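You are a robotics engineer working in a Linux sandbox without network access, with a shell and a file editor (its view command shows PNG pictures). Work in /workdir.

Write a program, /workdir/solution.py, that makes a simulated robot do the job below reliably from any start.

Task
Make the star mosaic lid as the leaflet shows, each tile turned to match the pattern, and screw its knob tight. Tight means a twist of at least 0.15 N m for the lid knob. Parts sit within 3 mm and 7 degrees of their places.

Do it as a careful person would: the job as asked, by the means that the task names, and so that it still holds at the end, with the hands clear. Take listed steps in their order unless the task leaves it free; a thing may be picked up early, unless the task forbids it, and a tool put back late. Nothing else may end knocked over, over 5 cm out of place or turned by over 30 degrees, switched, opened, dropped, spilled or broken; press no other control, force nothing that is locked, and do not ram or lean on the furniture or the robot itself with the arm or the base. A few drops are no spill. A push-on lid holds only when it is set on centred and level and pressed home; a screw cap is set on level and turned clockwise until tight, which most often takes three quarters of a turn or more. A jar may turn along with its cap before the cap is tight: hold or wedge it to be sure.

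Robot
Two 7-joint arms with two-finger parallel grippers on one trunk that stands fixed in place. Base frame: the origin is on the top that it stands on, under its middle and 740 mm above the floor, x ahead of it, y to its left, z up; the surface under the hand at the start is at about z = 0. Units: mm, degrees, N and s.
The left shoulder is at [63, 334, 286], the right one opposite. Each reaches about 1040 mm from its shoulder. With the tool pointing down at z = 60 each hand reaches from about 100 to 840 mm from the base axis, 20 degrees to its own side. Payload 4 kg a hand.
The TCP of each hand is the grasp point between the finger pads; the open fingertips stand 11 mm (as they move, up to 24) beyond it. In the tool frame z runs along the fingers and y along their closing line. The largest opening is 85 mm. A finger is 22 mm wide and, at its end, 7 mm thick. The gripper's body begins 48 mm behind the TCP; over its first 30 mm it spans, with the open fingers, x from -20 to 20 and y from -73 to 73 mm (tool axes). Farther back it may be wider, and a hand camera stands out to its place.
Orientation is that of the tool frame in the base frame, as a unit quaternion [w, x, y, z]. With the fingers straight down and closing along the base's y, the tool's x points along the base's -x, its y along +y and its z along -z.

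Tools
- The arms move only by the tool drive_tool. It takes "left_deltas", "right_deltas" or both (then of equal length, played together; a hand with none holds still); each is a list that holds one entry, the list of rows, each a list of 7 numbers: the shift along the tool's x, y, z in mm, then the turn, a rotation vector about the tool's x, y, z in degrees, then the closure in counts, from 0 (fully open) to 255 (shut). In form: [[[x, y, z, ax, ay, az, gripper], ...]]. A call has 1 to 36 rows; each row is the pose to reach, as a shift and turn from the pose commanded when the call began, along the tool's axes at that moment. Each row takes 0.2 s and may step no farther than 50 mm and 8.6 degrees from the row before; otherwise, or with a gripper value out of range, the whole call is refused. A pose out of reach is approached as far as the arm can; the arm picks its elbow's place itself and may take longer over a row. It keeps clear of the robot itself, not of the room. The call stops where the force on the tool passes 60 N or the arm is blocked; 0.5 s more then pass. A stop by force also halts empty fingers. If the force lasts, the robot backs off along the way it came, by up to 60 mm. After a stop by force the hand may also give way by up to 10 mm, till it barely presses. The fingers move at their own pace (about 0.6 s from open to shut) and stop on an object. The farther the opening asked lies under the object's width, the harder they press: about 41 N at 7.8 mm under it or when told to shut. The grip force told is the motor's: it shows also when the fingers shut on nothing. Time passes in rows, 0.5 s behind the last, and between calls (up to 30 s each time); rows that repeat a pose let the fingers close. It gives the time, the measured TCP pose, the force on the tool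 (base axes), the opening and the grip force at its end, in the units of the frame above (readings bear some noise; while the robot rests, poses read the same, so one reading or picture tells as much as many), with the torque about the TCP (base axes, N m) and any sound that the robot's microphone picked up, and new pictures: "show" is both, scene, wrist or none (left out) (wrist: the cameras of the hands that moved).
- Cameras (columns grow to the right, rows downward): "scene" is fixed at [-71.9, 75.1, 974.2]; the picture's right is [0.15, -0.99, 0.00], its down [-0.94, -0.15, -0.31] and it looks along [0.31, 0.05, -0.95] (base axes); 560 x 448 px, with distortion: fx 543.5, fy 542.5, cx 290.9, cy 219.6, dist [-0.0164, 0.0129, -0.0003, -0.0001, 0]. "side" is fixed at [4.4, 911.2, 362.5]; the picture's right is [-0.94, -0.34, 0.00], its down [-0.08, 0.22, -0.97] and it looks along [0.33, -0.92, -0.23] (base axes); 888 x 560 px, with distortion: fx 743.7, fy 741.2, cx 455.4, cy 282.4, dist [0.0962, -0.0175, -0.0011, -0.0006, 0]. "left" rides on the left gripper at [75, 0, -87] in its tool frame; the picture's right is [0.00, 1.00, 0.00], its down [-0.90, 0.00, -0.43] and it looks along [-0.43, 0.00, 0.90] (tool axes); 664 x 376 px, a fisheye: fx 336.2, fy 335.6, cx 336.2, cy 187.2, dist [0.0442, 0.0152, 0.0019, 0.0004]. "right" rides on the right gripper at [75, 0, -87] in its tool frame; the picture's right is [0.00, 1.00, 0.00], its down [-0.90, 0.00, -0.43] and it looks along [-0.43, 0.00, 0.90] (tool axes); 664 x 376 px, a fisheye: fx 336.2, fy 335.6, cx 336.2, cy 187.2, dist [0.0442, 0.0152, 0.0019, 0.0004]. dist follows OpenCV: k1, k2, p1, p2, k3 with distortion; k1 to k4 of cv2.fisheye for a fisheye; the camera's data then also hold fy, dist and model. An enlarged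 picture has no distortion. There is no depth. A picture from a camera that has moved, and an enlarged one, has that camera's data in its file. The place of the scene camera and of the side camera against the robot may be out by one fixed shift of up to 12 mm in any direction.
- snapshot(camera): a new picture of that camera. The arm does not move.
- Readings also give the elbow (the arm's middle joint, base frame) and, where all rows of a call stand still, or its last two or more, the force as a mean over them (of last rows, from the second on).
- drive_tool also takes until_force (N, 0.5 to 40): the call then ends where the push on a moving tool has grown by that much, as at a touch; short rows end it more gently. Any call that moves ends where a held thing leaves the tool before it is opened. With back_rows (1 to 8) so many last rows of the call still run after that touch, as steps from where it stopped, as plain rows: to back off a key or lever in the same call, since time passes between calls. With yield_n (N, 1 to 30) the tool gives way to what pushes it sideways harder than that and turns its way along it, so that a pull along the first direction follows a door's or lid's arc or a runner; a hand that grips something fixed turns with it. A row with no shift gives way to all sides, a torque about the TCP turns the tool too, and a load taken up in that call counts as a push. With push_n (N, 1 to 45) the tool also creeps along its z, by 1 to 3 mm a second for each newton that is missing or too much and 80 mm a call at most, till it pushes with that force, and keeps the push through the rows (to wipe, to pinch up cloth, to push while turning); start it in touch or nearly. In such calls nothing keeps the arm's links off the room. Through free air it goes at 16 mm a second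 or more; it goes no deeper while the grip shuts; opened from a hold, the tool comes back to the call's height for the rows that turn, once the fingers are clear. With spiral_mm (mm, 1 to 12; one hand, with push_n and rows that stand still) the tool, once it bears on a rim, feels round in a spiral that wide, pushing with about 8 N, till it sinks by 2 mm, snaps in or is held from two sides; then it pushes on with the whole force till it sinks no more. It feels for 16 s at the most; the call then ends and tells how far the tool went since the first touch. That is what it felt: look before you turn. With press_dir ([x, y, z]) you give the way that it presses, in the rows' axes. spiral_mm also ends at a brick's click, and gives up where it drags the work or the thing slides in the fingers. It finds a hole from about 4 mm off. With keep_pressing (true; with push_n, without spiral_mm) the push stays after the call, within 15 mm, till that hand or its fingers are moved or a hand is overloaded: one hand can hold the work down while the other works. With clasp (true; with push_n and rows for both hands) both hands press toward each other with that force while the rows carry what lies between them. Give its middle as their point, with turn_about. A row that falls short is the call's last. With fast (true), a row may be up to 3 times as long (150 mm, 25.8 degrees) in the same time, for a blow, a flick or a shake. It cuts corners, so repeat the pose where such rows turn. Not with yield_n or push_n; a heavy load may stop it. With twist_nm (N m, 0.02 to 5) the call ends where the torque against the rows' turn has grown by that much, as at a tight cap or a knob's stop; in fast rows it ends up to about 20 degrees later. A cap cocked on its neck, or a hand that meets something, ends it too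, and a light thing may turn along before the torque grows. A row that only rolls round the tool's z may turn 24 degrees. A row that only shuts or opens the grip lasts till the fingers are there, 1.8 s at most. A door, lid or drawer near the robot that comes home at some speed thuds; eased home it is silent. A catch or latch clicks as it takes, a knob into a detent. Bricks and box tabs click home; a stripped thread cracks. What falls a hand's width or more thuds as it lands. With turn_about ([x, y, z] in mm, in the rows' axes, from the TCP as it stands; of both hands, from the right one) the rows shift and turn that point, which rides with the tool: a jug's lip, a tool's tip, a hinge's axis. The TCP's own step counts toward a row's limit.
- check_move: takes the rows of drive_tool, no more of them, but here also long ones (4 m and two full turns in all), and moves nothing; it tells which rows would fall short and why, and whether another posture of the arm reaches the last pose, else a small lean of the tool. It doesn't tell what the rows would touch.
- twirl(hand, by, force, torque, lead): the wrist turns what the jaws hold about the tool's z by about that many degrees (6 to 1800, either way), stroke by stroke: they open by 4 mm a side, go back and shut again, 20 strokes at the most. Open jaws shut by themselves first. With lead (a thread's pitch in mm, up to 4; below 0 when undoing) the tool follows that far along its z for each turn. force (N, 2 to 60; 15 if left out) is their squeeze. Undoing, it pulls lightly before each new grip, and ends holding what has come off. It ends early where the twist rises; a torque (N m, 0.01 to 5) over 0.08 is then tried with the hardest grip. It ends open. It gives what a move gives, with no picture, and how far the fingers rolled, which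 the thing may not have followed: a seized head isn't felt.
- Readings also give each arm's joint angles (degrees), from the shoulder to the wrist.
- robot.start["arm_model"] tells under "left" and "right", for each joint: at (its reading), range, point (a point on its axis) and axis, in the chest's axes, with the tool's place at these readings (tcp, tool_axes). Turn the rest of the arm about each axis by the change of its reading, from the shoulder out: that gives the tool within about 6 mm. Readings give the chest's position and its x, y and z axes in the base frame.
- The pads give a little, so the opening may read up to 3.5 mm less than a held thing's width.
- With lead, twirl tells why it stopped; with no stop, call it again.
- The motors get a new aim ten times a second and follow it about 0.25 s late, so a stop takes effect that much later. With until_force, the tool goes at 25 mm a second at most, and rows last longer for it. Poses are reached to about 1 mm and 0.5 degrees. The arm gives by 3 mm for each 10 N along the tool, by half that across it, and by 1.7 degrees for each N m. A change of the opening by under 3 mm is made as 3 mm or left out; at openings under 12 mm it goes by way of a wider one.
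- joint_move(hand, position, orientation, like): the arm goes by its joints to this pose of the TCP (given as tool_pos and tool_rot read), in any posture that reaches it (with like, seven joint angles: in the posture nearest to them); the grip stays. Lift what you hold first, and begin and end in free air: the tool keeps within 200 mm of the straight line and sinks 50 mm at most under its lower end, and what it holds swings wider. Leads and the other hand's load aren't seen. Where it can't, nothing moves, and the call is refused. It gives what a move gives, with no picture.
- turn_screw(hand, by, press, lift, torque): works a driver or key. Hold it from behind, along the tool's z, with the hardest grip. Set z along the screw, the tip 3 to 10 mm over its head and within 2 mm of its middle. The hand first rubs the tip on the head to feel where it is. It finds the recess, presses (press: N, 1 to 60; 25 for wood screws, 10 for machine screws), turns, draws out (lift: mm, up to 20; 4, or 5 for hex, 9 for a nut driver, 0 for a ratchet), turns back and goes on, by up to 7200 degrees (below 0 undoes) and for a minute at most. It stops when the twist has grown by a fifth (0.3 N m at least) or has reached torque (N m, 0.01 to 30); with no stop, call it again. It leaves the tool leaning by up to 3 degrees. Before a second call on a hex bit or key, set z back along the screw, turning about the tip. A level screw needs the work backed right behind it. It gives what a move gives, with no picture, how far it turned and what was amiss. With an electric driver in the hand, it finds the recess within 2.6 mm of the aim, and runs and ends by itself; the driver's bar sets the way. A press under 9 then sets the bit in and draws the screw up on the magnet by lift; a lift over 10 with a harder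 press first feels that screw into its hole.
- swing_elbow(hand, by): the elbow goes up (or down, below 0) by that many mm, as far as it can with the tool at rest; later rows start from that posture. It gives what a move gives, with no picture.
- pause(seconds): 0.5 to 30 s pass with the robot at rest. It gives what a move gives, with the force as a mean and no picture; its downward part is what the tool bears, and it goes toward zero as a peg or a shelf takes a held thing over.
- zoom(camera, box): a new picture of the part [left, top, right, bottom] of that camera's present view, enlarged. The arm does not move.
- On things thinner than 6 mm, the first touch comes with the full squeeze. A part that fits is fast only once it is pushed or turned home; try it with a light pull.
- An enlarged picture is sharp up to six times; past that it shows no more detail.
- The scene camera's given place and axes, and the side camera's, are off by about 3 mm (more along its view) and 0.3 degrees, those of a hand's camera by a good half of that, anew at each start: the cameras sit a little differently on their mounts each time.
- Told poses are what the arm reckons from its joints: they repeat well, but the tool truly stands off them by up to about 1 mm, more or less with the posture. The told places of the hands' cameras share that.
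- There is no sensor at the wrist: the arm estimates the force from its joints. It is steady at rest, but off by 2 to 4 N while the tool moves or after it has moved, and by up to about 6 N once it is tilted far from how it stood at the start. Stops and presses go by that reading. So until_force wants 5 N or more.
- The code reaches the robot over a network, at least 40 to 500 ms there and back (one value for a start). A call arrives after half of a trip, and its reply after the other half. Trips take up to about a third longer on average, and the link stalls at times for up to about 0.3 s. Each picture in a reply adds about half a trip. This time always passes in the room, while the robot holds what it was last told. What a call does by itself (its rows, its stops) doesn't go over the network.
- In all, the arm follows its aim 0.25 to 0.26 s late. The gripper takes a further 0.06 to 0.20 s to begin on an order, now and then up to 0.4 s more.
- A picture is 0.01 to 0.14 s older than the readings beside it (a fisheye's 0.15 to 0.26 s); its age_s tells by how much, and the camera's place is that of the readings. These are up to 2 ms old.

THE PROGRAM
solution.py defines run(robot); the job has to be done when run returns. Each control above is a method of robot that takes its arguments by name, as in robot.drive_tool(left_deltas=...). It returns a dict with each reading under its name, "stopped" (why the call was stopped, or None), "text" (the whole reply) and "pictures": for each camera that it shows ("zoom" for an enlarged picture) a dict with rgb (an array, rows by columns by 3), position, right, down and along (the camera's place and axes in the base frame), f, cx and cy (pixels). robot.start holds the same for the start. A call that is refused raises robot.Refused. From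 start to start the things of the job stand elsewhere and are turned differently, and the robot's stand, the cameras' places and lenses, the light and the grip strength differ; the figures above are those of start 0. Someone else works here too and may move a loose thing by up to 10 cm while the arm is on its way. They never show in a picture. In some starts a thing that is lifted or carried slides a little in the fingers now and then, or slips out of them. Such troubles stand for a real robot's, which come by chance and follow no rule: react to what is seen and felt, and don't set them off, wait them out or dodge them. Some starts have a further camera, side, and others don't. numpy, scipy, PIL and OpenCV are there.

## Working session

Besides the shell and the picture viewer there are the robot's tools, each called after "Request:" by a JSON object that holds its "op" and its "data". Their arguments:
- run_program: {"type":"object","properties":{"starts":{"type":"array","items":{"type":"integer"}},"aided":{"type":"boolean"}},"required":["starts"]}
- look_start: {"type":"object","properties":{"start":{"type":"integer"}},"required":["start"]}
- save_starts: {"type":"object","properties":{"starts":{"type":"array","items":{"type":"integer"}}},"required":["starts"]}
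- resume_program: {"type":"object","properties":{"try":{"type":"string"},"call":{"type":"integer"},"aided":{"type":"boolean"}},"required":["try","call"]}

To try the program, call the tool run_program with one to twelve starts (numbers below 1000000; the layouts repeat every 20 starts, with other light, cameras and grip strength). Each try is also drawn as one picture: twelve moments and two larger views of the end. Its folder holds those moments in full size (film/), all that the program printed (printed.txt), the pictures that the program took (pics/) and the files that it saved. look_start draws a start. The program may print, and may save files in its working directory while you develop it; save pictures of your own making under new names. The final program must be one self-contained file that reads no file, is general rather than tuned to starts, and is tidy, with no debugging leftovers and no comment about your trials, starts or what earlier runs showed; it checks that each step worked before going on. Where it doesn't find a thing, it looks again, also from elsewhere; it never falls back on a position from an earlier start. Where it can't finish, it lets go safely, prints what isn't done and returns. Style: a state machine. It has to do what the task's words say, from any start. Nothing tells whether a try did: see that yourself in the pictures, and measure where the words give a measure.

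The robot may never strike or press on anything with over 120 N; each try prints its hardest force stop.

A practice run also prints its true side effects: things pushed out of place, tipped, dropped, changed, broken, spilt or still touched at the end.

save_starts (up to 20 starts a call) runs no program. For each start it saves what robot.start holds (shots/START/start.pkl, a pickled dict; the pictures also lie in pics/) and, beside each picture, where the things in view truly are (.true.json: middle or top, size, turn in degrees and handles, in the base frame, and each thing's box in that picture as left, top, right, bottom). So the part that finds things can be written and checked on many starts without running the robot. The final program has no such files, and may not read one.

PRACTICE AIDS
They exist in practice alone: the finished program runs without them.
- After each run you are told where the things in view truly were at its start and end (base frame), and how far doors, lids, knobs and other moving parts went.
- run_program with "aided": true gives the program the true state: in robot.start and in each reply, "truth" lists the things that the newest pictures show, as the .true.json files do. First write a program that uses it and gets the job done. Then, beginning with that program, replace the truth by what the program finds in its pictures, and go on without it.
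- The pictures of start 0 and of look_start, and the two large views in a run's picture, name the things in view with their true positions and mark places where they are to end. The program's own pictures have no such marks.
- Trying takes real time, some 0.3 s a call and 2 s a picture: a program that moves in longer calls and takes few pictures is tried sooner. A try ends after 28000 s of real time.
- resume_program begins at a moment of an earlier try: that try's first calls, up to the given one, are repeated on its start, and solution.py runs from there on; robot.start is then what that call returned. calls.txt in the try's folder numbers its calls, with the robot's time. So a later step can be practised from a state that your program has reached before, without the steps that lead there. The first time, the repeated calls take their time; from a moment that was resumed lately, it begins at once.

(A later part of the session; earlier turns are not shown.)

Request:
{"op": "run_program", "data": {"starts": [511,512,513,514,515,516,517,518,519,520,521,522]}}

```text
start 511: the program ran to its end; ended at 1196 s after 553 calls; force stops 0; side effects: none; picture: runs/044_start511/film.png
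truly, at the start (base frame, mm): frame bar middle [217.0, 230.0, 44.0], turned -90.0 degrees; frame bar middle [275.0, 230.0, 44.0], turned -90.0 degrees; frame bar middle [333.0, 230.0, 44.0], turned -90.0 degrees; frame bar middle [391.0, 230.0, 44.0], turned -90.0 degrees; centre tile middle [282.0, -168.0, 34.0], turned -90.0 degrees; point tile middle [212.0, -100.0, 34.0], turned 0.0 degrees; point tile middle [212.0, -236.0, 34.0], turned -90.0 degrees; point tile middle [282.0, -236.0, 34.0], turned -180.0 degrees; point tile middle [352.0, -168.0, 34.0], turned -90.0 degrees; corner tile middle [212.0, -168.0, 34.0], turned 90.0 degrees; corner tile middle [282.0, -100.0, 34.0], turned 0.0 degrees; corner tile middle [352.0, -100.0, 34.0], turned -90.0 degrees; corner tile middle [352.0, -236.0, 34.0], turned 0.0 degrees; wooden collar middle [407.0, 60.0, 32.0], turned -90.0 degrees; lid knob middle [407.0, -10.0, 36.0], turned -90.0 degrees; mosaic lid leaflet middle [592.0, 49.0, 133.0], turned -93.0 degrees
truly, at the end (base frame, mm): frame bar middle [220.0, 17.0, 47.0], turned 91.0 degrees; frame bar middle [325.0, 33.0, 47.0], turned -89.0 degrees; frame bar middle [280.0, -27.0, 47.0], turned -179.0 degrees; frame bar middle [265.0, 78.0, 47.0], turned -179.0 degrees; centre tile middle [272.0, 25.0, 46.0], turned -90.0 degrees; point tile middle [242.0, 25.0, 46.0], turned 90.0 degrees; point tile middle [273.0, -5.0, 46.0], turned -180.0 degrees; point tile middle [273.0, 56.0, 46.0], turned 0.0 degrees; point tile middle [303.0, 25.0, 46.0], turned -89.0 degrees; corner tile middle [303.0, -5.0, 46.0], turned -89.0 degrees; corner tile middle [303.0, 56.0, 46.0], turned 0.0 degrees; corner tile middle [242.0, -5.0, 46.0], turned -178.0 degrees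; corner tile middle [243.0, 55.0, 46.0], turned 90.0 degrees; wooden collar middle [272.0, 25.0, 58.0], turned -91.0 degrees; lid knob middle [272.0, 25.0, 72.0], turned -107.0 degrees; white tray middle [177.0, -785.0, 15.0], turned -90.0 degrees

start 512: the program ran to its end; ended at 1201 s after 540 calls; force stops 0; side effects: none; picture: runs/044_start512/film.png
truly, at the start (base frame, mm): frame bar middle [267.0, 280.0, 44.0], turned -90.0 degrees; frame bar middle [325.0, 280.0, 44.0], turned -90.0 degrees; frame bar middle [383.0, 280.0, 44.0], turned -90.0 degrees; frame bar middle [441.0, 280.0, 44.0], turned -90.0 degrees; centre tile middle [332.0, -118.0, 34.0], turned -90.0 degrees; point tile middle [262.0, -50.0, 34.0], turned 0.0 degrees; point tile middle [262.0, -186.0, 34.0], turned -90.0 degrees; point tile middle [332.0, -186.0, 34.0], turned 180.0 degrees; point tile middle [402.0, -118.0, 34.0], turned -90.0 degrees; corner tile middle [262.0, -118.0, 34.0], turned 90.0 degrees; corner tile middle [332.0, -50.0, 34.0], turned 0.0 degrees; corner tile middle [402.0, -50.0, 34.0], turned -90.0 degrees; corner tile middle [402.0, -186.0, 34.0], turned 0.0 degrees; wooden collar middle [457.0, 110.0, 32.0], turned -90.0 degrees; lid knob middle [457.0, 40.0, 36.0], turned -90.0 degrees; mosaic lid leaflet middle [644.0, 81.0, 133.0], turned -91.0 degrees
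truly, at the end (base frame, mm): frame bar middle [270.0, 67.0, 47.0], turned -89.0 degrees; frame bar middle [330.0, 22.0, 47.0], turned 1.0 degrees; frame bar middle [315.0, 128.0, 47.0], turned 1.0 degrees; frame bar middle [375.0, 83.0, 47.0], turned -89.0 degrees; centre tile middle [322.0, 75.0, 46.0], turned -90.0 degrees; point tile middle [322.0, 105.0, 46.0], turned 0.0 degrees; point tile middle [292.0, 75.0, 46.0], turned 90.0 degrees; point tile middle [323.0, 44.0, 46.0], turned -179.0 degrees; point tile middle [353.0, 75.0, 46.0], turned -89.0 degrees; corner tile middle [353.0, 45.0, 46.0], turned -89.0 degrees; corner tile middle [352.0, 106.0, 46.0], turned 0.0 degrees; corner tile middle [293.0, 45.0, 46.0], turned -178.0 degrees; corner tile middle [292.0, 105.0, 46.0], turned 90.0 degrees; wooden collar middle [322.0, 74.0, 58.0], turned -91.0 degrees; lid knob middle [322.0, 75.0, 72.0], turned -108.0 degrees; white tray middle [227.0, -735.0, 15.0], turned -90.0 degrees

start 513: the program ran to its end; ended at 1258 s after 544 calls; force stops 0; side effects: none; picture: runs/044_start513/film.png
truly, at the start (base frame, mm): frame bar middle [217.0, 230.0, 44.0], turned -90.0 degrees; frame bar middle [275.0, 230.0, 44.0], turned -90.0 degrees; frame bar middle [333.0, 230.0, 44.0], turned -90.0 degrees; frame bar middle [391.0, 230.0, 44.0], turned -90.0 degrees; centre tile middle [282.0, -168.0, 34.0], turned -90.0 degrees; point tile middle [212.0, -100.0, 34.0], turned 0.0 degrees; point tile middle [212.0, -236.0, 34.0], turned -90.0 degrees; point tile middle [282.0, -236.0, 34.0], turned -180.0 degrees; point tile middle [352.0, -168.0, 34.0], turned -90.0 degrees; corner tile middle [212.0, -168.0, 34.0], turned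 90.0 degrees; corner tile middle [282.0, -100.0, 34.0], turned 0.0 degrees; corner tile middle [352.0, -100.0, 34.0], turned -90.0 degrees; corner tile middle [352.0, -236.0, 34.0], turned 0.0 degrees; wooden collar middle [407.0, 60.0, 32.0], turned -90.0 degrees; lid knob middle [407.0, -10.0, 36.0], turned -90.0 degrees; mosaic lid leaflet middle [584.0, 93.0, 133.0], turned -91.0 degrees
truly, at the end (base frame, mm): frame bar middle [219.0, 17.0, 47.0], turned -89.0 degrees; frame bar middle [264.0, 78.0, 47.0], turned 1.0 degrees; frame bar middle [280.0, -27.0, 47.0], turned -179.0 degrees; frame bar middle [325.0, 33.0, 47.0], turned -89.0 degrees; centre tile middle [272.0, 26.0, 46.0], turned -90.0 degrees; point tile middle [241.0, 25.0, 46.0], turned 91.0 degrees; point tile middle [271.0, 56.0, 46.0], turned 1.0 degrees; point tile middle [302.0, 26.0, 46.0], turned -90.0 degrees; point tile middle [272.0, -5.0, 46.0], turned -179.0 degrees; corner tile middle [302.0, -4.0, 46.0], turned -89.0 degrees; corner tile middle [301.0, 56.0, 46.0], turned 0.0 degrees; corner tile middle [241.0, 55.0, 46.0], turned 90.0 degrees; corner tile middle [242.0, -5.0, 46.0], turned -179.0 degrees; wooden collar middle [272.0, 25.0, 58.0], turned -88.0 degrees; lid knob middle [272.0, 25.0, 72.0], turned -100.0 degrees; white tray middle [177.0, -785.0, 15.0], turned -90.0 degrees

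start 514: the program ran to its end; ended at 1059 s after 536 calls; force stops 0; side effects: none; picture: runs/044_start514/film.png
truly, at the start (base frame, mm): frame bar middle [217.0, 230.0, 44.0], turned -90.0 degrees; frame bar middle [275.0, 230.0, 44.0], turned -90.0 degrees; frame bar middle [333.0, 230.0, 44.0], turned -90.0 degrees; frame bar middle [391.0, 230.0, 44.0], turned -90.0 degrees; centre tile middle [282.0, -168.0, 34.0], turned -90.0 degrees; point tile middle [212.0, -100.0, 34.0], turned 0.0 degrees; point tile middle [212.0, -236.0, 34.0], turned -90.0 degrees; point tile middle [282.0, -236.0, 34.0], turned 180.0 degrees; point tile middle [352.0, -168.0, 34.0], turned -90.0 degrees; corner tile middle [212.0, -168.0, 34.0], turned 90.0 degrees; corner tile middle [282.0, -100.0, 34.0], turned 0.0 degrees; corner tile middle [352.0, -100.0, 34.0], turned -90.0 degrees; corner tile middle [352.0, -236.0, 34.0], turned 0.0 degrees; wooden collar middle [407.0, 60.0, 32.0], turned -90.0 degrees; lid knob middle [407.0, -10.0, 36.0], turned -90.0 degrees; mosaic lid leaflet middle [587.0, 49.0, 133.0], turned -92.0 degrees
truly, at the end (base frame, mm): frame bar middle [220.0, 17.0, 47.0], turned 91.0 degrees; frame bar middle [325.0, 33.0, 47.0], turned -89.0 degrees; frame bar middle [280.0, -28.0, 47.0], turned -179.0 degrees; frame bar middle [265.0, 78.0, 47.0], turned 1.0 degrees; centre tile middle [272.0, 25.0, 46.0], turned -90.0 degrees; point tile middle [242.0, 25.0, 46.0], turned 90.0 degrees; point tile middle [272.0, 56.0, 46.0], turned 1.0 degrees; point tile middle [272.0, -5.0, 46.0], turned -179.0 degrees; point tile middle [302.0, 26.0, 46.0], turned -90.0 degrees; corner tile middle [242.0, 55.0, 46.0],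 turned 90.0 degrees; corner tile middle [303.0, -5.0, 46.0], turned -89.0 degrees; corner tile middle [302.0, 56.0, 46.0], turned 1.0 degrees; corner tile middle [242.0, -6.0, 46.0], turned -179.0 degrees; wooden collar middle [272.0, 25.0, 58.0], turned -90.0 degrees; lid knob middle [272.0, 25.0, 72.0], turned -103.0 degrees; white tray middle [177.0, -785.0, 15.0], turned -90.0 degrees

start 515: the program ran to its end; ended at 1125 s after 523 calls; force stops 0; side effects: none; picture: runs/044_start515/film.png
truly, at the start (base frame, mm): frame bar middle [217.0, 280.0, 44.0], turned -90.0 degrees; frame bar middle [275.0, 280.0, 44.0], turned -90.0 degrees; frame bar middle [333.0, 280.0, 44.0], turned -90.0 degrees; frame bar middle [391.0, 280.0, 44.0], turned -90.0 degrees; centre tile middle [282.0, -118.0, 34.0], turned -90.0 degrees; point tile middle [212.0, -50.0, 34.0], turned 0.0 degrees; point tile middle [212.0, -186.0, 34.0], turned -90.0 degrees; point tile middle [282.0, -186.0, 34.0], turned -180.0 degrees; point tile middle [352.0, -118.0, 34.0], turned -90.0 degrees; corner tile middle [212.0, -118.0, 34.0], turned 90.0 degrees; corner tile middle [282.0, -50.0, 34.0], turned 0.0 degrees; corner tile middle [352.0, -50.0, 34.0], turned -90.0 degrees; corner tile middle [352.0, -186.0, 34.0], turned 0.0 degrees; wooden collar middle [407.0, 110.0, 32.0], turned -90.0 degrees; lid knob middle [407.0, 40.0, 36.0], turned -90.0 degrees; mosaic lid leaflet middle [597.0, 117.0, 133.0], turned -90.0 degrees
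truly, at the end (base frame, mm): frame bar middle [220.0, 67.0, 47.0], turned -89.0 degrees; frame bar middle [280.0, 23.0, 47.0], turned 1.0 degrees; frame bar middle [325.0, 83.0, 47.0], turned -89.0 degrees; frame bar middle [264.0, 128.0, 47.0], turned -179.0 degrees; centre tile middle [273.0, 75.0, 46.0], turned -89.0 degrees; point tile middle [272.0, 106.0, 46.0], turned 1.0 degrees; point tile middle [242.0, 74.0, 46.0], turned 92.0 degrees; point tile middle [303.0, 76.0, 46.0], turned -89.0 degrees; point tile middle [273.0, 45.0, 46.0], turned -179.0 degrees; corner tile middle [241.0, 105.0, 46.0], turned 91.0 degrees; corner tile middle [302.0, 106.0, 46.0], turned 1.0 degrees; corner tile middle [303.0, 45.0, 46.0], turned -89.0 degrees; corner tile middle [243.0, 44.0, 46.0], turned -179.0 degrees; wooden collar middle [273.0, 75.0, 58.0], turned -91.0 degrees; lid knob middle [272.0, 75.0, 72.0], turned -105.0 degrees; white tray middle [177.0, -735.0, 15.0], turned -90.0 degrees

start 516: the program ran to its end; ended at 1312 s after 574 calls; force stops 0; side effects: none; picture: runs/044_start516/film.png
truly, at the start (base frame, mm): frame bar middle [267.0, 180.0, 44.0], turned -90.0 degrees; frame bar middle [325.0, 180.0, 44.0], turned -90.0 degrees; frame bar middle [383.0, 180.0, 44.0], turned -90.0 degrees; frame bar middle [441.0, 180.0, 44.0], turned -90.0 degrees; centre tile middle [332.0, -218.0, 34.0], turned -90.0 degrees; point tile middle [262.0, -150.0, 34.0], turned 0.0 degrees; point tile middle [262.0, -286.0, 34.0], turned -90.0 degrees; point tile middle [332.0, -286.0, 34.0], turned -180.0 degrees; point tile middle [402.0, -218.0, 34.0], turned -90.0 degrees; corner tile middle [262.0, -218.0, 34.0], turned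 90.0 degrees; corner tile middle [332.0, -150.0, 34.0], turned 0.0 degrees; corner tile middle [402.0, -150.0, 34.0], turned -90.0 degrees; corner tile middle [402.0, -286.0, 34.0], turned 0.0 degrees; wooden collar middle [457.0, 10.0, 32.0], turned -90.0 degrees; lid knob middle [457.0, -60.0, 36.0], turned -90.0 degrees; lid blank middle [322.0, -25.0, 50.0], turned -90.0 degrees
truly, at the end (base frame, mm): frame bar middle [270.0, -32.0, 47.0], turned -90.0 degrees; frame bar middle [329.0, -78.0, 47.0], turned 0.0 degrees; frame bar middle [316.0, 28.0, 47.0], turned 0.0 degrees; frame bar middle [375.0, -18.0, 47.0], turned -90.0 degrees; centre tile middle [323.0, -25.0, 46.0], turned -91.0 degrees; point tile middle [293.0, -25.0, 46.0], turned 89.0 degrees; point tile middle [323.0, -55.0, 46.0], turned 180.0 degrees; point tile middle [353.0, -26.0, 46.0], turned -90.0 degrees; point tile middle [323.0, 5.0, 46.0], turned 0.0 degrees; corner tile middle [293.0, -55.0, 46.0], turned 180.0 degrees; corner tile middle [353.0, 4.0, 46.0], turned 0.0 degrees; corner tile middle [353.0, -56.0, 46.0], turned -90.0 degrees; corner tile middle [293.0, 6.0, 46.0], turned 90.0 degrees; wooden collar middle [323.0, -25.0, 58.0], turned -92.0 degrees; lid knob middle [322.0, -25.0, 72.0], turned -105.0 degrees

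start 517: the program ran to its end; ended at 98 s after 62 calls; force stops 0; side effects: none; picture: runs/044_start517/film.png
truly, at the start (base frame, mm): frame bar middle [217.0, 230.0, 44.0], turned -90.0 degrees; frame bar middle [275.0, 230.0, 44.0], turned -90.0 degrees; frame bar middle [333.0, 230.0, 44.0], turned -90.0 degrees; frame bar middle [391.0, 230.0, 44.0], turned -90.0 degrees; centre tile middle [282.0, -168.0, 34.0], turned -90.0 degrees; point tile middle [212.0, -100.0, 34.0], turned 0.0 degrees; point tile middle [212.0, -236.0, 34.0], turned -90.0 degrees; point tile middle [282.0, -236.0, 34.0], turned -180.0 degrees; point tile middle [352.0, -168.0, 34.0], turned -90.0 degrees; corner tile middle [212.0, -168.0, 34.0], turned 90.0 degrees; corner tile middle [282.0, -100.0, 34.0], turned 0.0 degrees; corner tile middle [352.0, -100.0, 34.0], turned -90.0 degrees; corner tile middle [352.0, -236.0, 34.0], turned 0.0 degrees; wooden collar middle [407.0, 60.0, 32.0], turned -90.0 degrees; lid knob middle [407.0, -10.0, 36.0], turned -90.0 degrees; lid blank middle [272.0, 25.0, 50.0], turned -90.0 degrees
truly, at the end (base frame, mm): frame bar middle [217.0, 230.0, 44.0], turned -90.0 degrees; frame bar middle [275.0, 230.0, 44.0], turned -90.0 degrees; frame bar middle [333.0, 230.0, 44.0], turned -90.0 degrees; frame bar middle [391.0, 230.0, 44.0], turned -90.0 degrees; centre tile middle [282.0, -168.0, 34.0], turned -90.0 degrees; point tile middle [212.0, -100.0, 34.0], turned 0.0 degrees; point tile middle [212.0, -236.0, 34.0], turned -90.0 degrees; point tile middle [282.0, -236.0, 34.0], turned -180.0 degrees; point tile middle [352.0, -168.0, 34.0], turned -90.0 degrees; corner tile middle [212.0, -168.0,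 34.0], turned 90.0 degrees; corner tile middle [282.0, -100.0, 34.0], turned 0.0 degrees; corner tile middle [352.0, -100.0, 34.0], turned -90.0 degrees; corner tile middle [352.0, -236.0, 34.0], turned 0.0 degrees; wooden collar middle [407.0, 60.0, 32.0], turned -90.0 degrees; lid knob middle [407.0, -10.0, 36.0], turned -90.0 degrees; white tray middle [177.0, -785.0, 15.0], turned -90.0 degrees
Giving up: finding the blank failed for the far bar
Not done: far bar, left bar, centre tile, far point tile, left point tile, right point tile, near point tile, far left corner tile, far right corner tile, near left corner tile, near right corner tile, right bar, near bar, collar, knob

start 518: the program ran to its end; ended at 1285 s after 594 calls; force stops 0; side effects: none; picture: runs/044_start518/film.png
truly, at the start (base frame, mm): frame bar middle [267.0, 180.0, 44.0], turned -90.0 degrees; frame bar middle [325.0, 180.0, 44.0], turned -90.0 degrees; frame bar middle [383.0, 180.0, 44.0], turned -90.0 degrees; frame bar middle [441.0, 180.0, 44.0], turned -90.0 degrees; centre tile middle [332.0, -218.0, 34.0], turned -90.0 degrees; point tile middle [262.0, -150.0, 34.0], turned 0.0 degrees; point tile middle [262.0, -286.0, 34.0], turned -90.0 degrees; point tile middle [332.0, -286.0, 34.0], turned -180.0 degrees; point tile middle [402.0, -218.0, 34.0], turned -90.0 degrees; corner tile middle [262.0, -218.0, 34.0], turned 90.0 degrees; corner tile middle [332.0, -150.0, 34.0], turned 0.0 degrees; corner tile middle [402.0, -150.0, 34.0], turned -90.0 degrees; corner tile middle [402.0, -286.0, 34.0], turned 0.0 degrees; wooden collar middle [457.0, 10.0, 32.0], turned -90.0 degrees; lid knob middle [457.0, -60.0, 36.0], turned -90.0 degrees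; mosaic work board middle [367.0, -25.0, 18.0], turned -90.0 degrees
truly, at the end (base frame, mm): frame bar middle [270.0, -32.0, 47.0], turned -90.0 degrees; frame bar middle [330.0, -77.0, 47.0], turned 0.0 degrees; frame bar middle [315.0, 28.0, 47.0], turned 1.0 degrees; frame bar middle [375.0, -18.0, 47.0], turned -89.0 degrees; centre tile middle [322.0, -25.0, 46.0], turned -90.0 degrees; point tile middle [322.0, -55.0, 46.0], turned -180.0 degrees; point tile middle [292.0, -25.0, 46.0], turned 90.0 degrees; point tile middle [322.0, 5.0, 46.0], turned 0.0 degrees; point tile middle [353.0, -25.0, 46.0], turned -89.0 degrees; corner tile middle [292.0, -55.0, 46.0], turned -179.0 degrees; corner tile middle [352.0, 5.0, 46.0], turned 0.0 degrees; corner tile middle [353.0, -55.0, 46.0], turned -90.0 degrees; corner tile middle [292.0, 5.0, 46.0], turned 90.0 degrees; wooden collar middle [322.0, -26.0, 58.0], turned -91.0 degrees; lid knob middle [322.0, -25.0, 72.0], turned -104.0 degrees

start 519: the program ran to its end; ended at 1210 s after 552 calls; force stops 0; side effects: none; picture: runs/044_start519/film.png
truly, at the start (base frame, mm): frame bar middle [217.0, 230.0, 44.0], turned -90.0 degrees; frame bar middle [275.0, 230.0, 44.0], turned -90.0 degrees; frame bar middle [333.0, 230.0, 44.0], turned -90.0 degrees; frame bar middle [391.0, 230.0, 44.0], turned -90.0 degrees; centre tile middle [282.0, -168.0, 34.0], turned -90.0 degrees; point tile middle [212.0, -100.0, 34.0], turned 0.0 degrees; point tile middle [212.0, -236.0, 34.0], turned -90.0 degrees; point tile middle [282.0, -236.0, 34.0], turned 180.0 degrees; point tile middle [352.0, -168.0, 34.0], turned -90.0 degrees; corner tile middle [212.0, -168.0, 34.0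], turned 90.0 degrees; corner tile middle [282.0, -100.0, 34.0], turned 0.0 degrees; corner tile middle [352.0, -100.0, 34.0], turned -90.0 degrees; corner tile middle [352.0, -236.0, 34.0], turned 0.0 degrees; wooden collar middle [407.0, 60.0, 32.0], turned -90.0 degrees; lid knob middle [407.0, -10.0, 36.0], turned -90.0 degrees; mosaic lid leaflet middle [594.0, 39.0, 133.0], turned -92.0 degrees
truly, at the end (base frame, mm): frame bar middle [219.0, 17.0, 47.0], turned -89.0 degrees; frame bar middle [264.0, 78.0, 47.0], turned -179.0 degrees; frame bar middle [324.0, 33.0, 47.0], turned -89.0 degrees; frame bar middle [280.0, -27.0, 47.0], turned 1.0 degrees; centre tile middle [272.0, 25.0, 46.0], turned -90.0 degrees; point tile middle [271.0, 55.0, 46.0], turned 1.0 degrees; point tile middle [273.0, -5.0, 46.0], turned -180.0 degrees; point tile middle [241.0, 25.0, 46.0], turned 91.0 degrees; point tile middle [302.0, 26.0, 46.0], turned -89.0 degrees; corner tile middle [242.0, -6.0, 46.0], turned -180.0 degrees; corner tile middle [301.0, 56.0, 46.0], turned 1.0 degrees; corner tile middle [303.0, -4.0, 46.0], turned -89.0 degrees; corner tile middle [241.0, 55.0, 46.0], turned 91.0 degrees; wooden collar middle [272.0, 26.0, 58.0], turned -90.0 degrees; lid knob middle [272.0, 25.0, 72.0], turned -106.0 degrees; white tray middle [177.0, -785.0, 15.0], turned -90.0 degrees

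start 520: the program ran to its end; ended at 1214 s after 590 calls; force stops 0; side effects: none; picture: runs/044_start520/film.png
truly, at the start (base frame, mm): frame bar middle [217.0, 330.0, 44.0], turned -90.0 degrees; frame bar middle [275.0, 330.0, 44.0], turned -90.0 degrees; frame bar middle [333.0, 330.0, 44.0], turned -90.0 degrees; frame bar middle [391.0, 330.0, 44.0], turned -90.0 degrees; centre tile middle [282.0, -68.0, 34.0], turned -90.0 degrees; point tile middle [212.0, 0.0, 34.0], turned 0.0 degrees; point tile middle [212.0, -136.0, 34.0], turned -90.0 degrees; point tile middle [282.0, -136.0, 34.0], turned 180.0 degrees; point tile middle [352.0, -68.0, 34.0], turned -90.0 degrees; corner tile middle [212.0, -68.0, 34.0], turned 90.0 degrees; corner tile middle [282.0, 0.0, 34.0], turned 0.0 degrees; corner tile middle [352.0, 0.0, 34.0], turned -90.0 degrees; corner tile middle [352.0, -136.0, 34.0], turned 0.0 degrees; wooden collar middle [407.0, 160.0, 32.0], turned -90.0 degrees; lid knob middle [407.0, 90.0, 36.0], turned -90.0 degrees; lid blank middle [272.0, 125.0, 50.0], turned -90.0 degrees
truly, at the end (base frame, mm): frame bar middle [220.0, 118.0, 47.0], turned -91.0 degrees; frame bar middle [265.0, 178.0, 47.0], turned 0.0 degrees; frame bar middle [325.0, 131.0, 47.0], turned -91.0 degrees; frame bar middle [278.0, 72.0, 47.0], turned 179.0 degrees; centre tile middle [272.0, 125.0, 46.0], turned -91.0 degrees; point tile middle [302.0, 125.0, 46.0], turned -91.0 degrees; point tile middle [242.0, 125.0, 46.0], turned 90.0 degrees; point tile middle [272.0, 95.0, 46.0], turned 180.0 degrees; point tile middle [272.0, 156.0, 46.0], turned 0.0 degrees; corner tile middle [242.0, 95.0, 46.0], turned -180.0 degrees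; corner tile middle [302.0, 155.0, 46.0], turned 0.0 degrees; corner tile middle [302.0, 95.0, 46.0], turned -90.0 degrees; corner tile middle [242.0, 156.0, 46.0], turned 89.0 degrees; wooden collar middle [273.0, 125.0, 58.0], turned -91.0 degrees; lid knob middle [272.0, 125.0, 72.0], turned -100.0 degrees; white tray middle [177.0, -685.0, 15.0], turned -90.0 degrees

start 521: the program ran to its end; ended at 1180 s after 559 calls; force stops 0; side effects: none; picture: runs/044_start521/film.png
truly, at the start (base frame, mm): frame bar middle [217.0, 230.0, 44.0], turned -90.0 degrees; frame bar middle [275.0, 230.0, 44.0], turned -90.0 degrees; frame bar middle [333.0, 230.0, 44.0], turned -90.0 degrees; frame bar middle [391.0, 230.0, 44.0], turned -90.0 degrees; centre tile middle [282.0, -168.0, 34.0], turned -90.0 degrees; point tile middle [212.0, -100.0, 34.0], turned 0.0 degrees; point tile middle [212.0, -236.0, 34.0], turned -90.0 degrees; point tile middle [282.0, -236.0, 34.0], turned -180.0 degrees; point tile middle [352.0, -168.0, 34.0], turned -90.0 degrees; corner tile middle [212.0, -168.0, 34.0], turned 90.0 degrees; corner tile middle [282.0, -100.0, 34.0], turned 0.0 degrees; corner tile middle [352.0, -100.0, 34.0], turned -90.0 degrees; corner tile middle [352.0, -236.0, 34.0], turned 0.0 degrees; wooden collar middle [407.0, 60.0, 32.0], turned -90.0 degrees; lid knob middle [407.0, -10.0, 36.0], turned -90.0 degrees; mosaic lid leaflet middle [592.0, 66.0, 133.0], turned -92.0 degrees
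truly, at the end (base frame, mm): frame bar middle [220.0, 17.0, 47.0], turned 91.0 degrees; frame bar middle [264.0, 78.0, 47.0], turned -180.0 degrees; frame bar middle [280.0, -28.0, 47.0], turned 1.0 degrees; frame bar middle [325.0, 32.0, 47.0], turned -89.0 degrees; centre tile middle [272.0, 25.0, 46.0], turned -90.0 degrees; point tile middle [242.0, 25.0, 46.0], turned 90.0 degrees; point tile middle [273.0, -5.0, 46.0], turned -179.0 degrees; point tile middle [272.0, 55.0, 46.0], turned 1.0 degrees; point tile middle [303.0, 25.0, 46.0], turned -89.0 degrees; corner tile middle [243.0, -6.0, 46.0], turned -179.0 degrees; corner tile middle [303.0, -5.0, 46.0], turned -89.0 degrees; corner tile middle [302.0, 55.0, 46.0], turned 1.0 degrees; corner tile middle [242.0, 55.0, 46.0], turned 91.0 degrees; wooden collar middle [272.0, 25.0, 58.0], turned -91.0 degrees; lid knob middle [272.0, 25.0, 72.0], turned -101.0 degrees; white tray middle [177.0, -785.0, 15.0], turned -90.0 degrees

start 522: the program ran to its end; ended at 1067 s after 554 calls; force stops 0; side effects: none; picture: runs/044_start522/film.png
truly, at the start (base frame, mm): frame bar middle [217.0, 180.0, 44.0], turned -90.0 degrees; frame bar middle [275.0, 180.0, 44.0], turned -90.0 degrees; frame bar middle [333.0, 180.0, 44.0], turned -90.0 degrees; frame bar middle [391.0, 180.0, 44.0], turned -90.0 degrees; centre tile middle [282.0, -218.0, 34.0], turned -90.0 degrees; point tile middle [212.0, -150.0, 34.0], turned 0.0 degrees; point tile middle [212.0, -286.0, 34.0], turned -90.0 degrees; point tile middle [282.0, -286.0, 34.0], turned 180.0 degrees; point tile middle [352.0, -218.0, 34.0], turned -90.0 degrees; corner tile middle [212.0, -218.0, 34.0], turned 90.0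 degrees; corner tile middle [282.0, -150.0, 34.0], turned 0.0 degrees; corner tile middle [352.0, -150.0, 34.0], turned -90.0 degrees; corner tile middle [352.0, -286.0, 34.0], turned 0.0 degrees; wooden collar middle [407.0, 10.0, 32.0], turned -90.0 degrees; lid knob middle [407.0, -60.0, 36.0], turned -90.0 degrees; mosaic lid leaflet middle [594.0, -12.0, 133.0], turned -88.0 degrees
truly, at the end (base frame, mm): frame bar middle [220.0, -33.0, 47.0], turned -89.0 degrees; frame bar middle [325.0, -17.0, 47.0], turned -89.0 degrees; frame bar middle [280.0, -78.0, 47.0], turned 1.0 degrees; frame bar middle [265.0, 27.0, 47.0], turned -179.0 degrees; centre tile middle [273.0, -25.0, 46.0], turned -90.0 degrees; point tile middle [273.0, -55.0, 46.0], turned -180.0 degrees; point tile middle [243.0, -25.0, 46.0], turned 90.0 degrees; point tile middle [272.0, 5.0, 46.0], turned 1.0 degrees; point tile middle [303.0, -25.0, 46.0], turned -90.0 degrees; corner tile middle [303.0, -55.0, 46.0], turned -89.0 degrees; corner tile middle [242.0, 5.0, 46.0], turned 91.0 degrees; corner tile middle [243.0, -56.0, 46.0], turned -179.0 degrees; corner tile middle [303.0, 6.0, 46.0], turned 1.0 degrees; wooden collar middle [273.0, -24.0, 58.0], turned -90.0 degrees; lid knob middle [272.0, -25.0, 72.0], turned -107.0 degrees
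```

```bash
cd /workdir; awk '{printf "%s:%s ", $1, $4}' runs/044_start517/calls.txt; echo; ls runs/044_start517/pics | head -50; cat dev/mont.py
```

```text
1:drive_tool 2:joint_move 3:drive_tool 4:joint_move 5:snapshot 6:joint_move 7:pause 8:snapshot 9:joint_move 10:pause 11:snapshot 12:joint_move 13:pause 14:snapshot 15:joint_move 16:pause 17:snapshot 18:joint_move 19:pause 20:snapshot 21:drive_tool 22:joint_move 23:drive_tool 24:joint_move 25:snapshot 26:joint_move 27:pause 28:snapshot 29:joint_move 30:pause 31:snapshot 32:joint_move 33:pause 34:snapshot 35:joint_move 36:pause 37:snapshot 38:joint_move 39:pause 40:snapshot 41:drive_tool 42:joint_move 43:drive_tool 44:joint_move 45:snapshot 46:joint_move 47:pause 48:snapshot 49:joint_move 50:pause 51:snapshot 52:joint_move 53:pause 54:snapshot 55:joint_move 56:pause 57:snapshot 58:joint_move 59:pause 60:snapshot 61:joint_move 62:joint_move 
000_left.json
000_left.png
000_right.json
000_right.png
000_scene.json
000_scene.png
000_side.json
000_side.png
006_scene.json
006_scene.png
010_right.json
010_right.png
013_right.json
013_right.png
017_right.json
017_right.png
020_right.json
020_right.png
024_right.json
024_right.png
030_scene.json
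030_scene.png
034_right.json
034_right.png
037_right.json
037_right.png
041_right.json
041_right.png
044_right.json
044_right.png
048_right.json
048_right.png
054_scene.json
054_scene.png
058_right.json
058_right.png
061_right.json
061_right.png
065_right.json
065_right.png
068_right.json
068_right.png
072_right.json
072_right.png
import sys,cv2,numpy as np
def mont(files,out,cols,size=440,gain=1.0):
    ims=[]
    for f in files:
        i=cv2.imread(f) if isinstance(f,str) else f
        if i is None: i=np.zeros((size,size,3),np.uint8)
        s=size/max(i.shape[:2]); i=cv2.resize(i,None,fx=s,fy=s,interpolation=cv2.INTER_AREA)
        ims.append(cv2.copyMakeBorder(i,0,size-i.shape[0],0,size-i.shape[1],0))
    while len(ims)%cols: ims.append(np.zeros_like(ims[0]))
    m=np.vstack([np.hstack(ims[r:r+cols]) for r in range(0,len(ims),cols)])
    cv2.imwrite(out,np.clip(m*gain,0,255).astype(np.uint8))
if __name__=='__main__':
    mont(sys.argv[4:],sys.argv[1],int(sys.argv[2]),int(sys.argv[3]))
```

View /workdir/runs/044_start517/film.png

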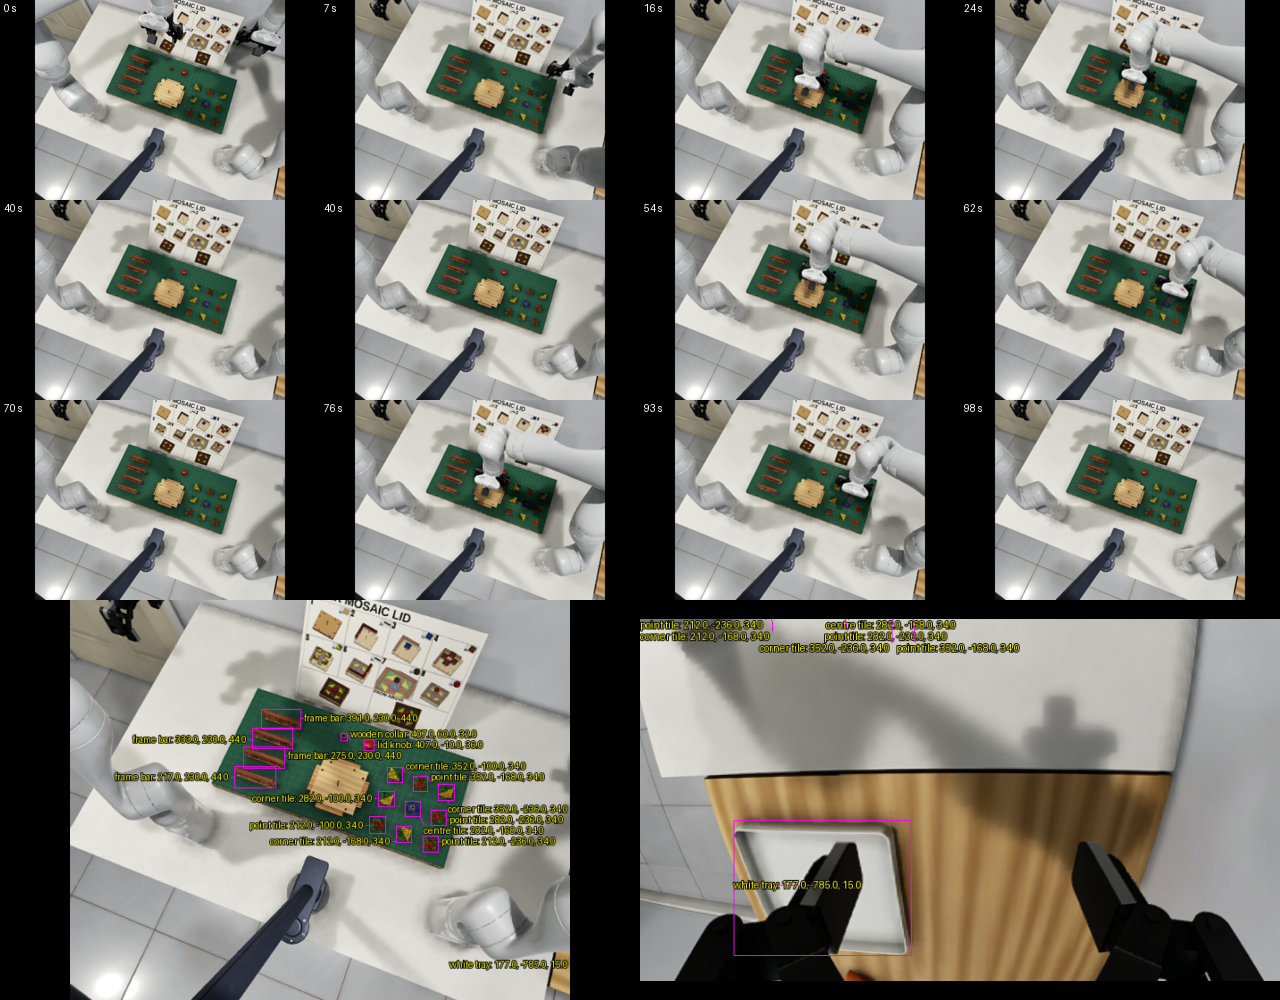

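```bash
cd /workdir && cat runs/044_start517/pics/010_right.json | head -c 700; echo; P=runs/044_start517/pics; python3 - <<'E'
import cv2,numpy as np,glob
P='/workdir/runs/044_start517/pics/'
a=[cv2.imread(P+f) for f in ('010_right.png','017_right.png','000_left.png')]
b=cv2.imread(sorted(glob.glob('/workdir/runs/044_start518/pics/01*_right.png'))[0])
cv2.imwrite('/workdir/pics/m.png',np.vstack([np.hstack(a[:2]),np.hstack([a[2],b])]))
E
```

```text
{"position": [195.8, 14.9, 276.2], "right": [0.0035, 1.0, 0.0016], "down": [0.9031, -0.0038, 0.4294], "along": [0.4294, -0.0001, -0.9031], "f": 336.2, "cx": 336.2, "cy": 187.2, "fy": 335.6, "dist": [0.0442, 0.0152, 0.0019, 0.0004], "model": "fisheye", "age_s": 0.186}
```

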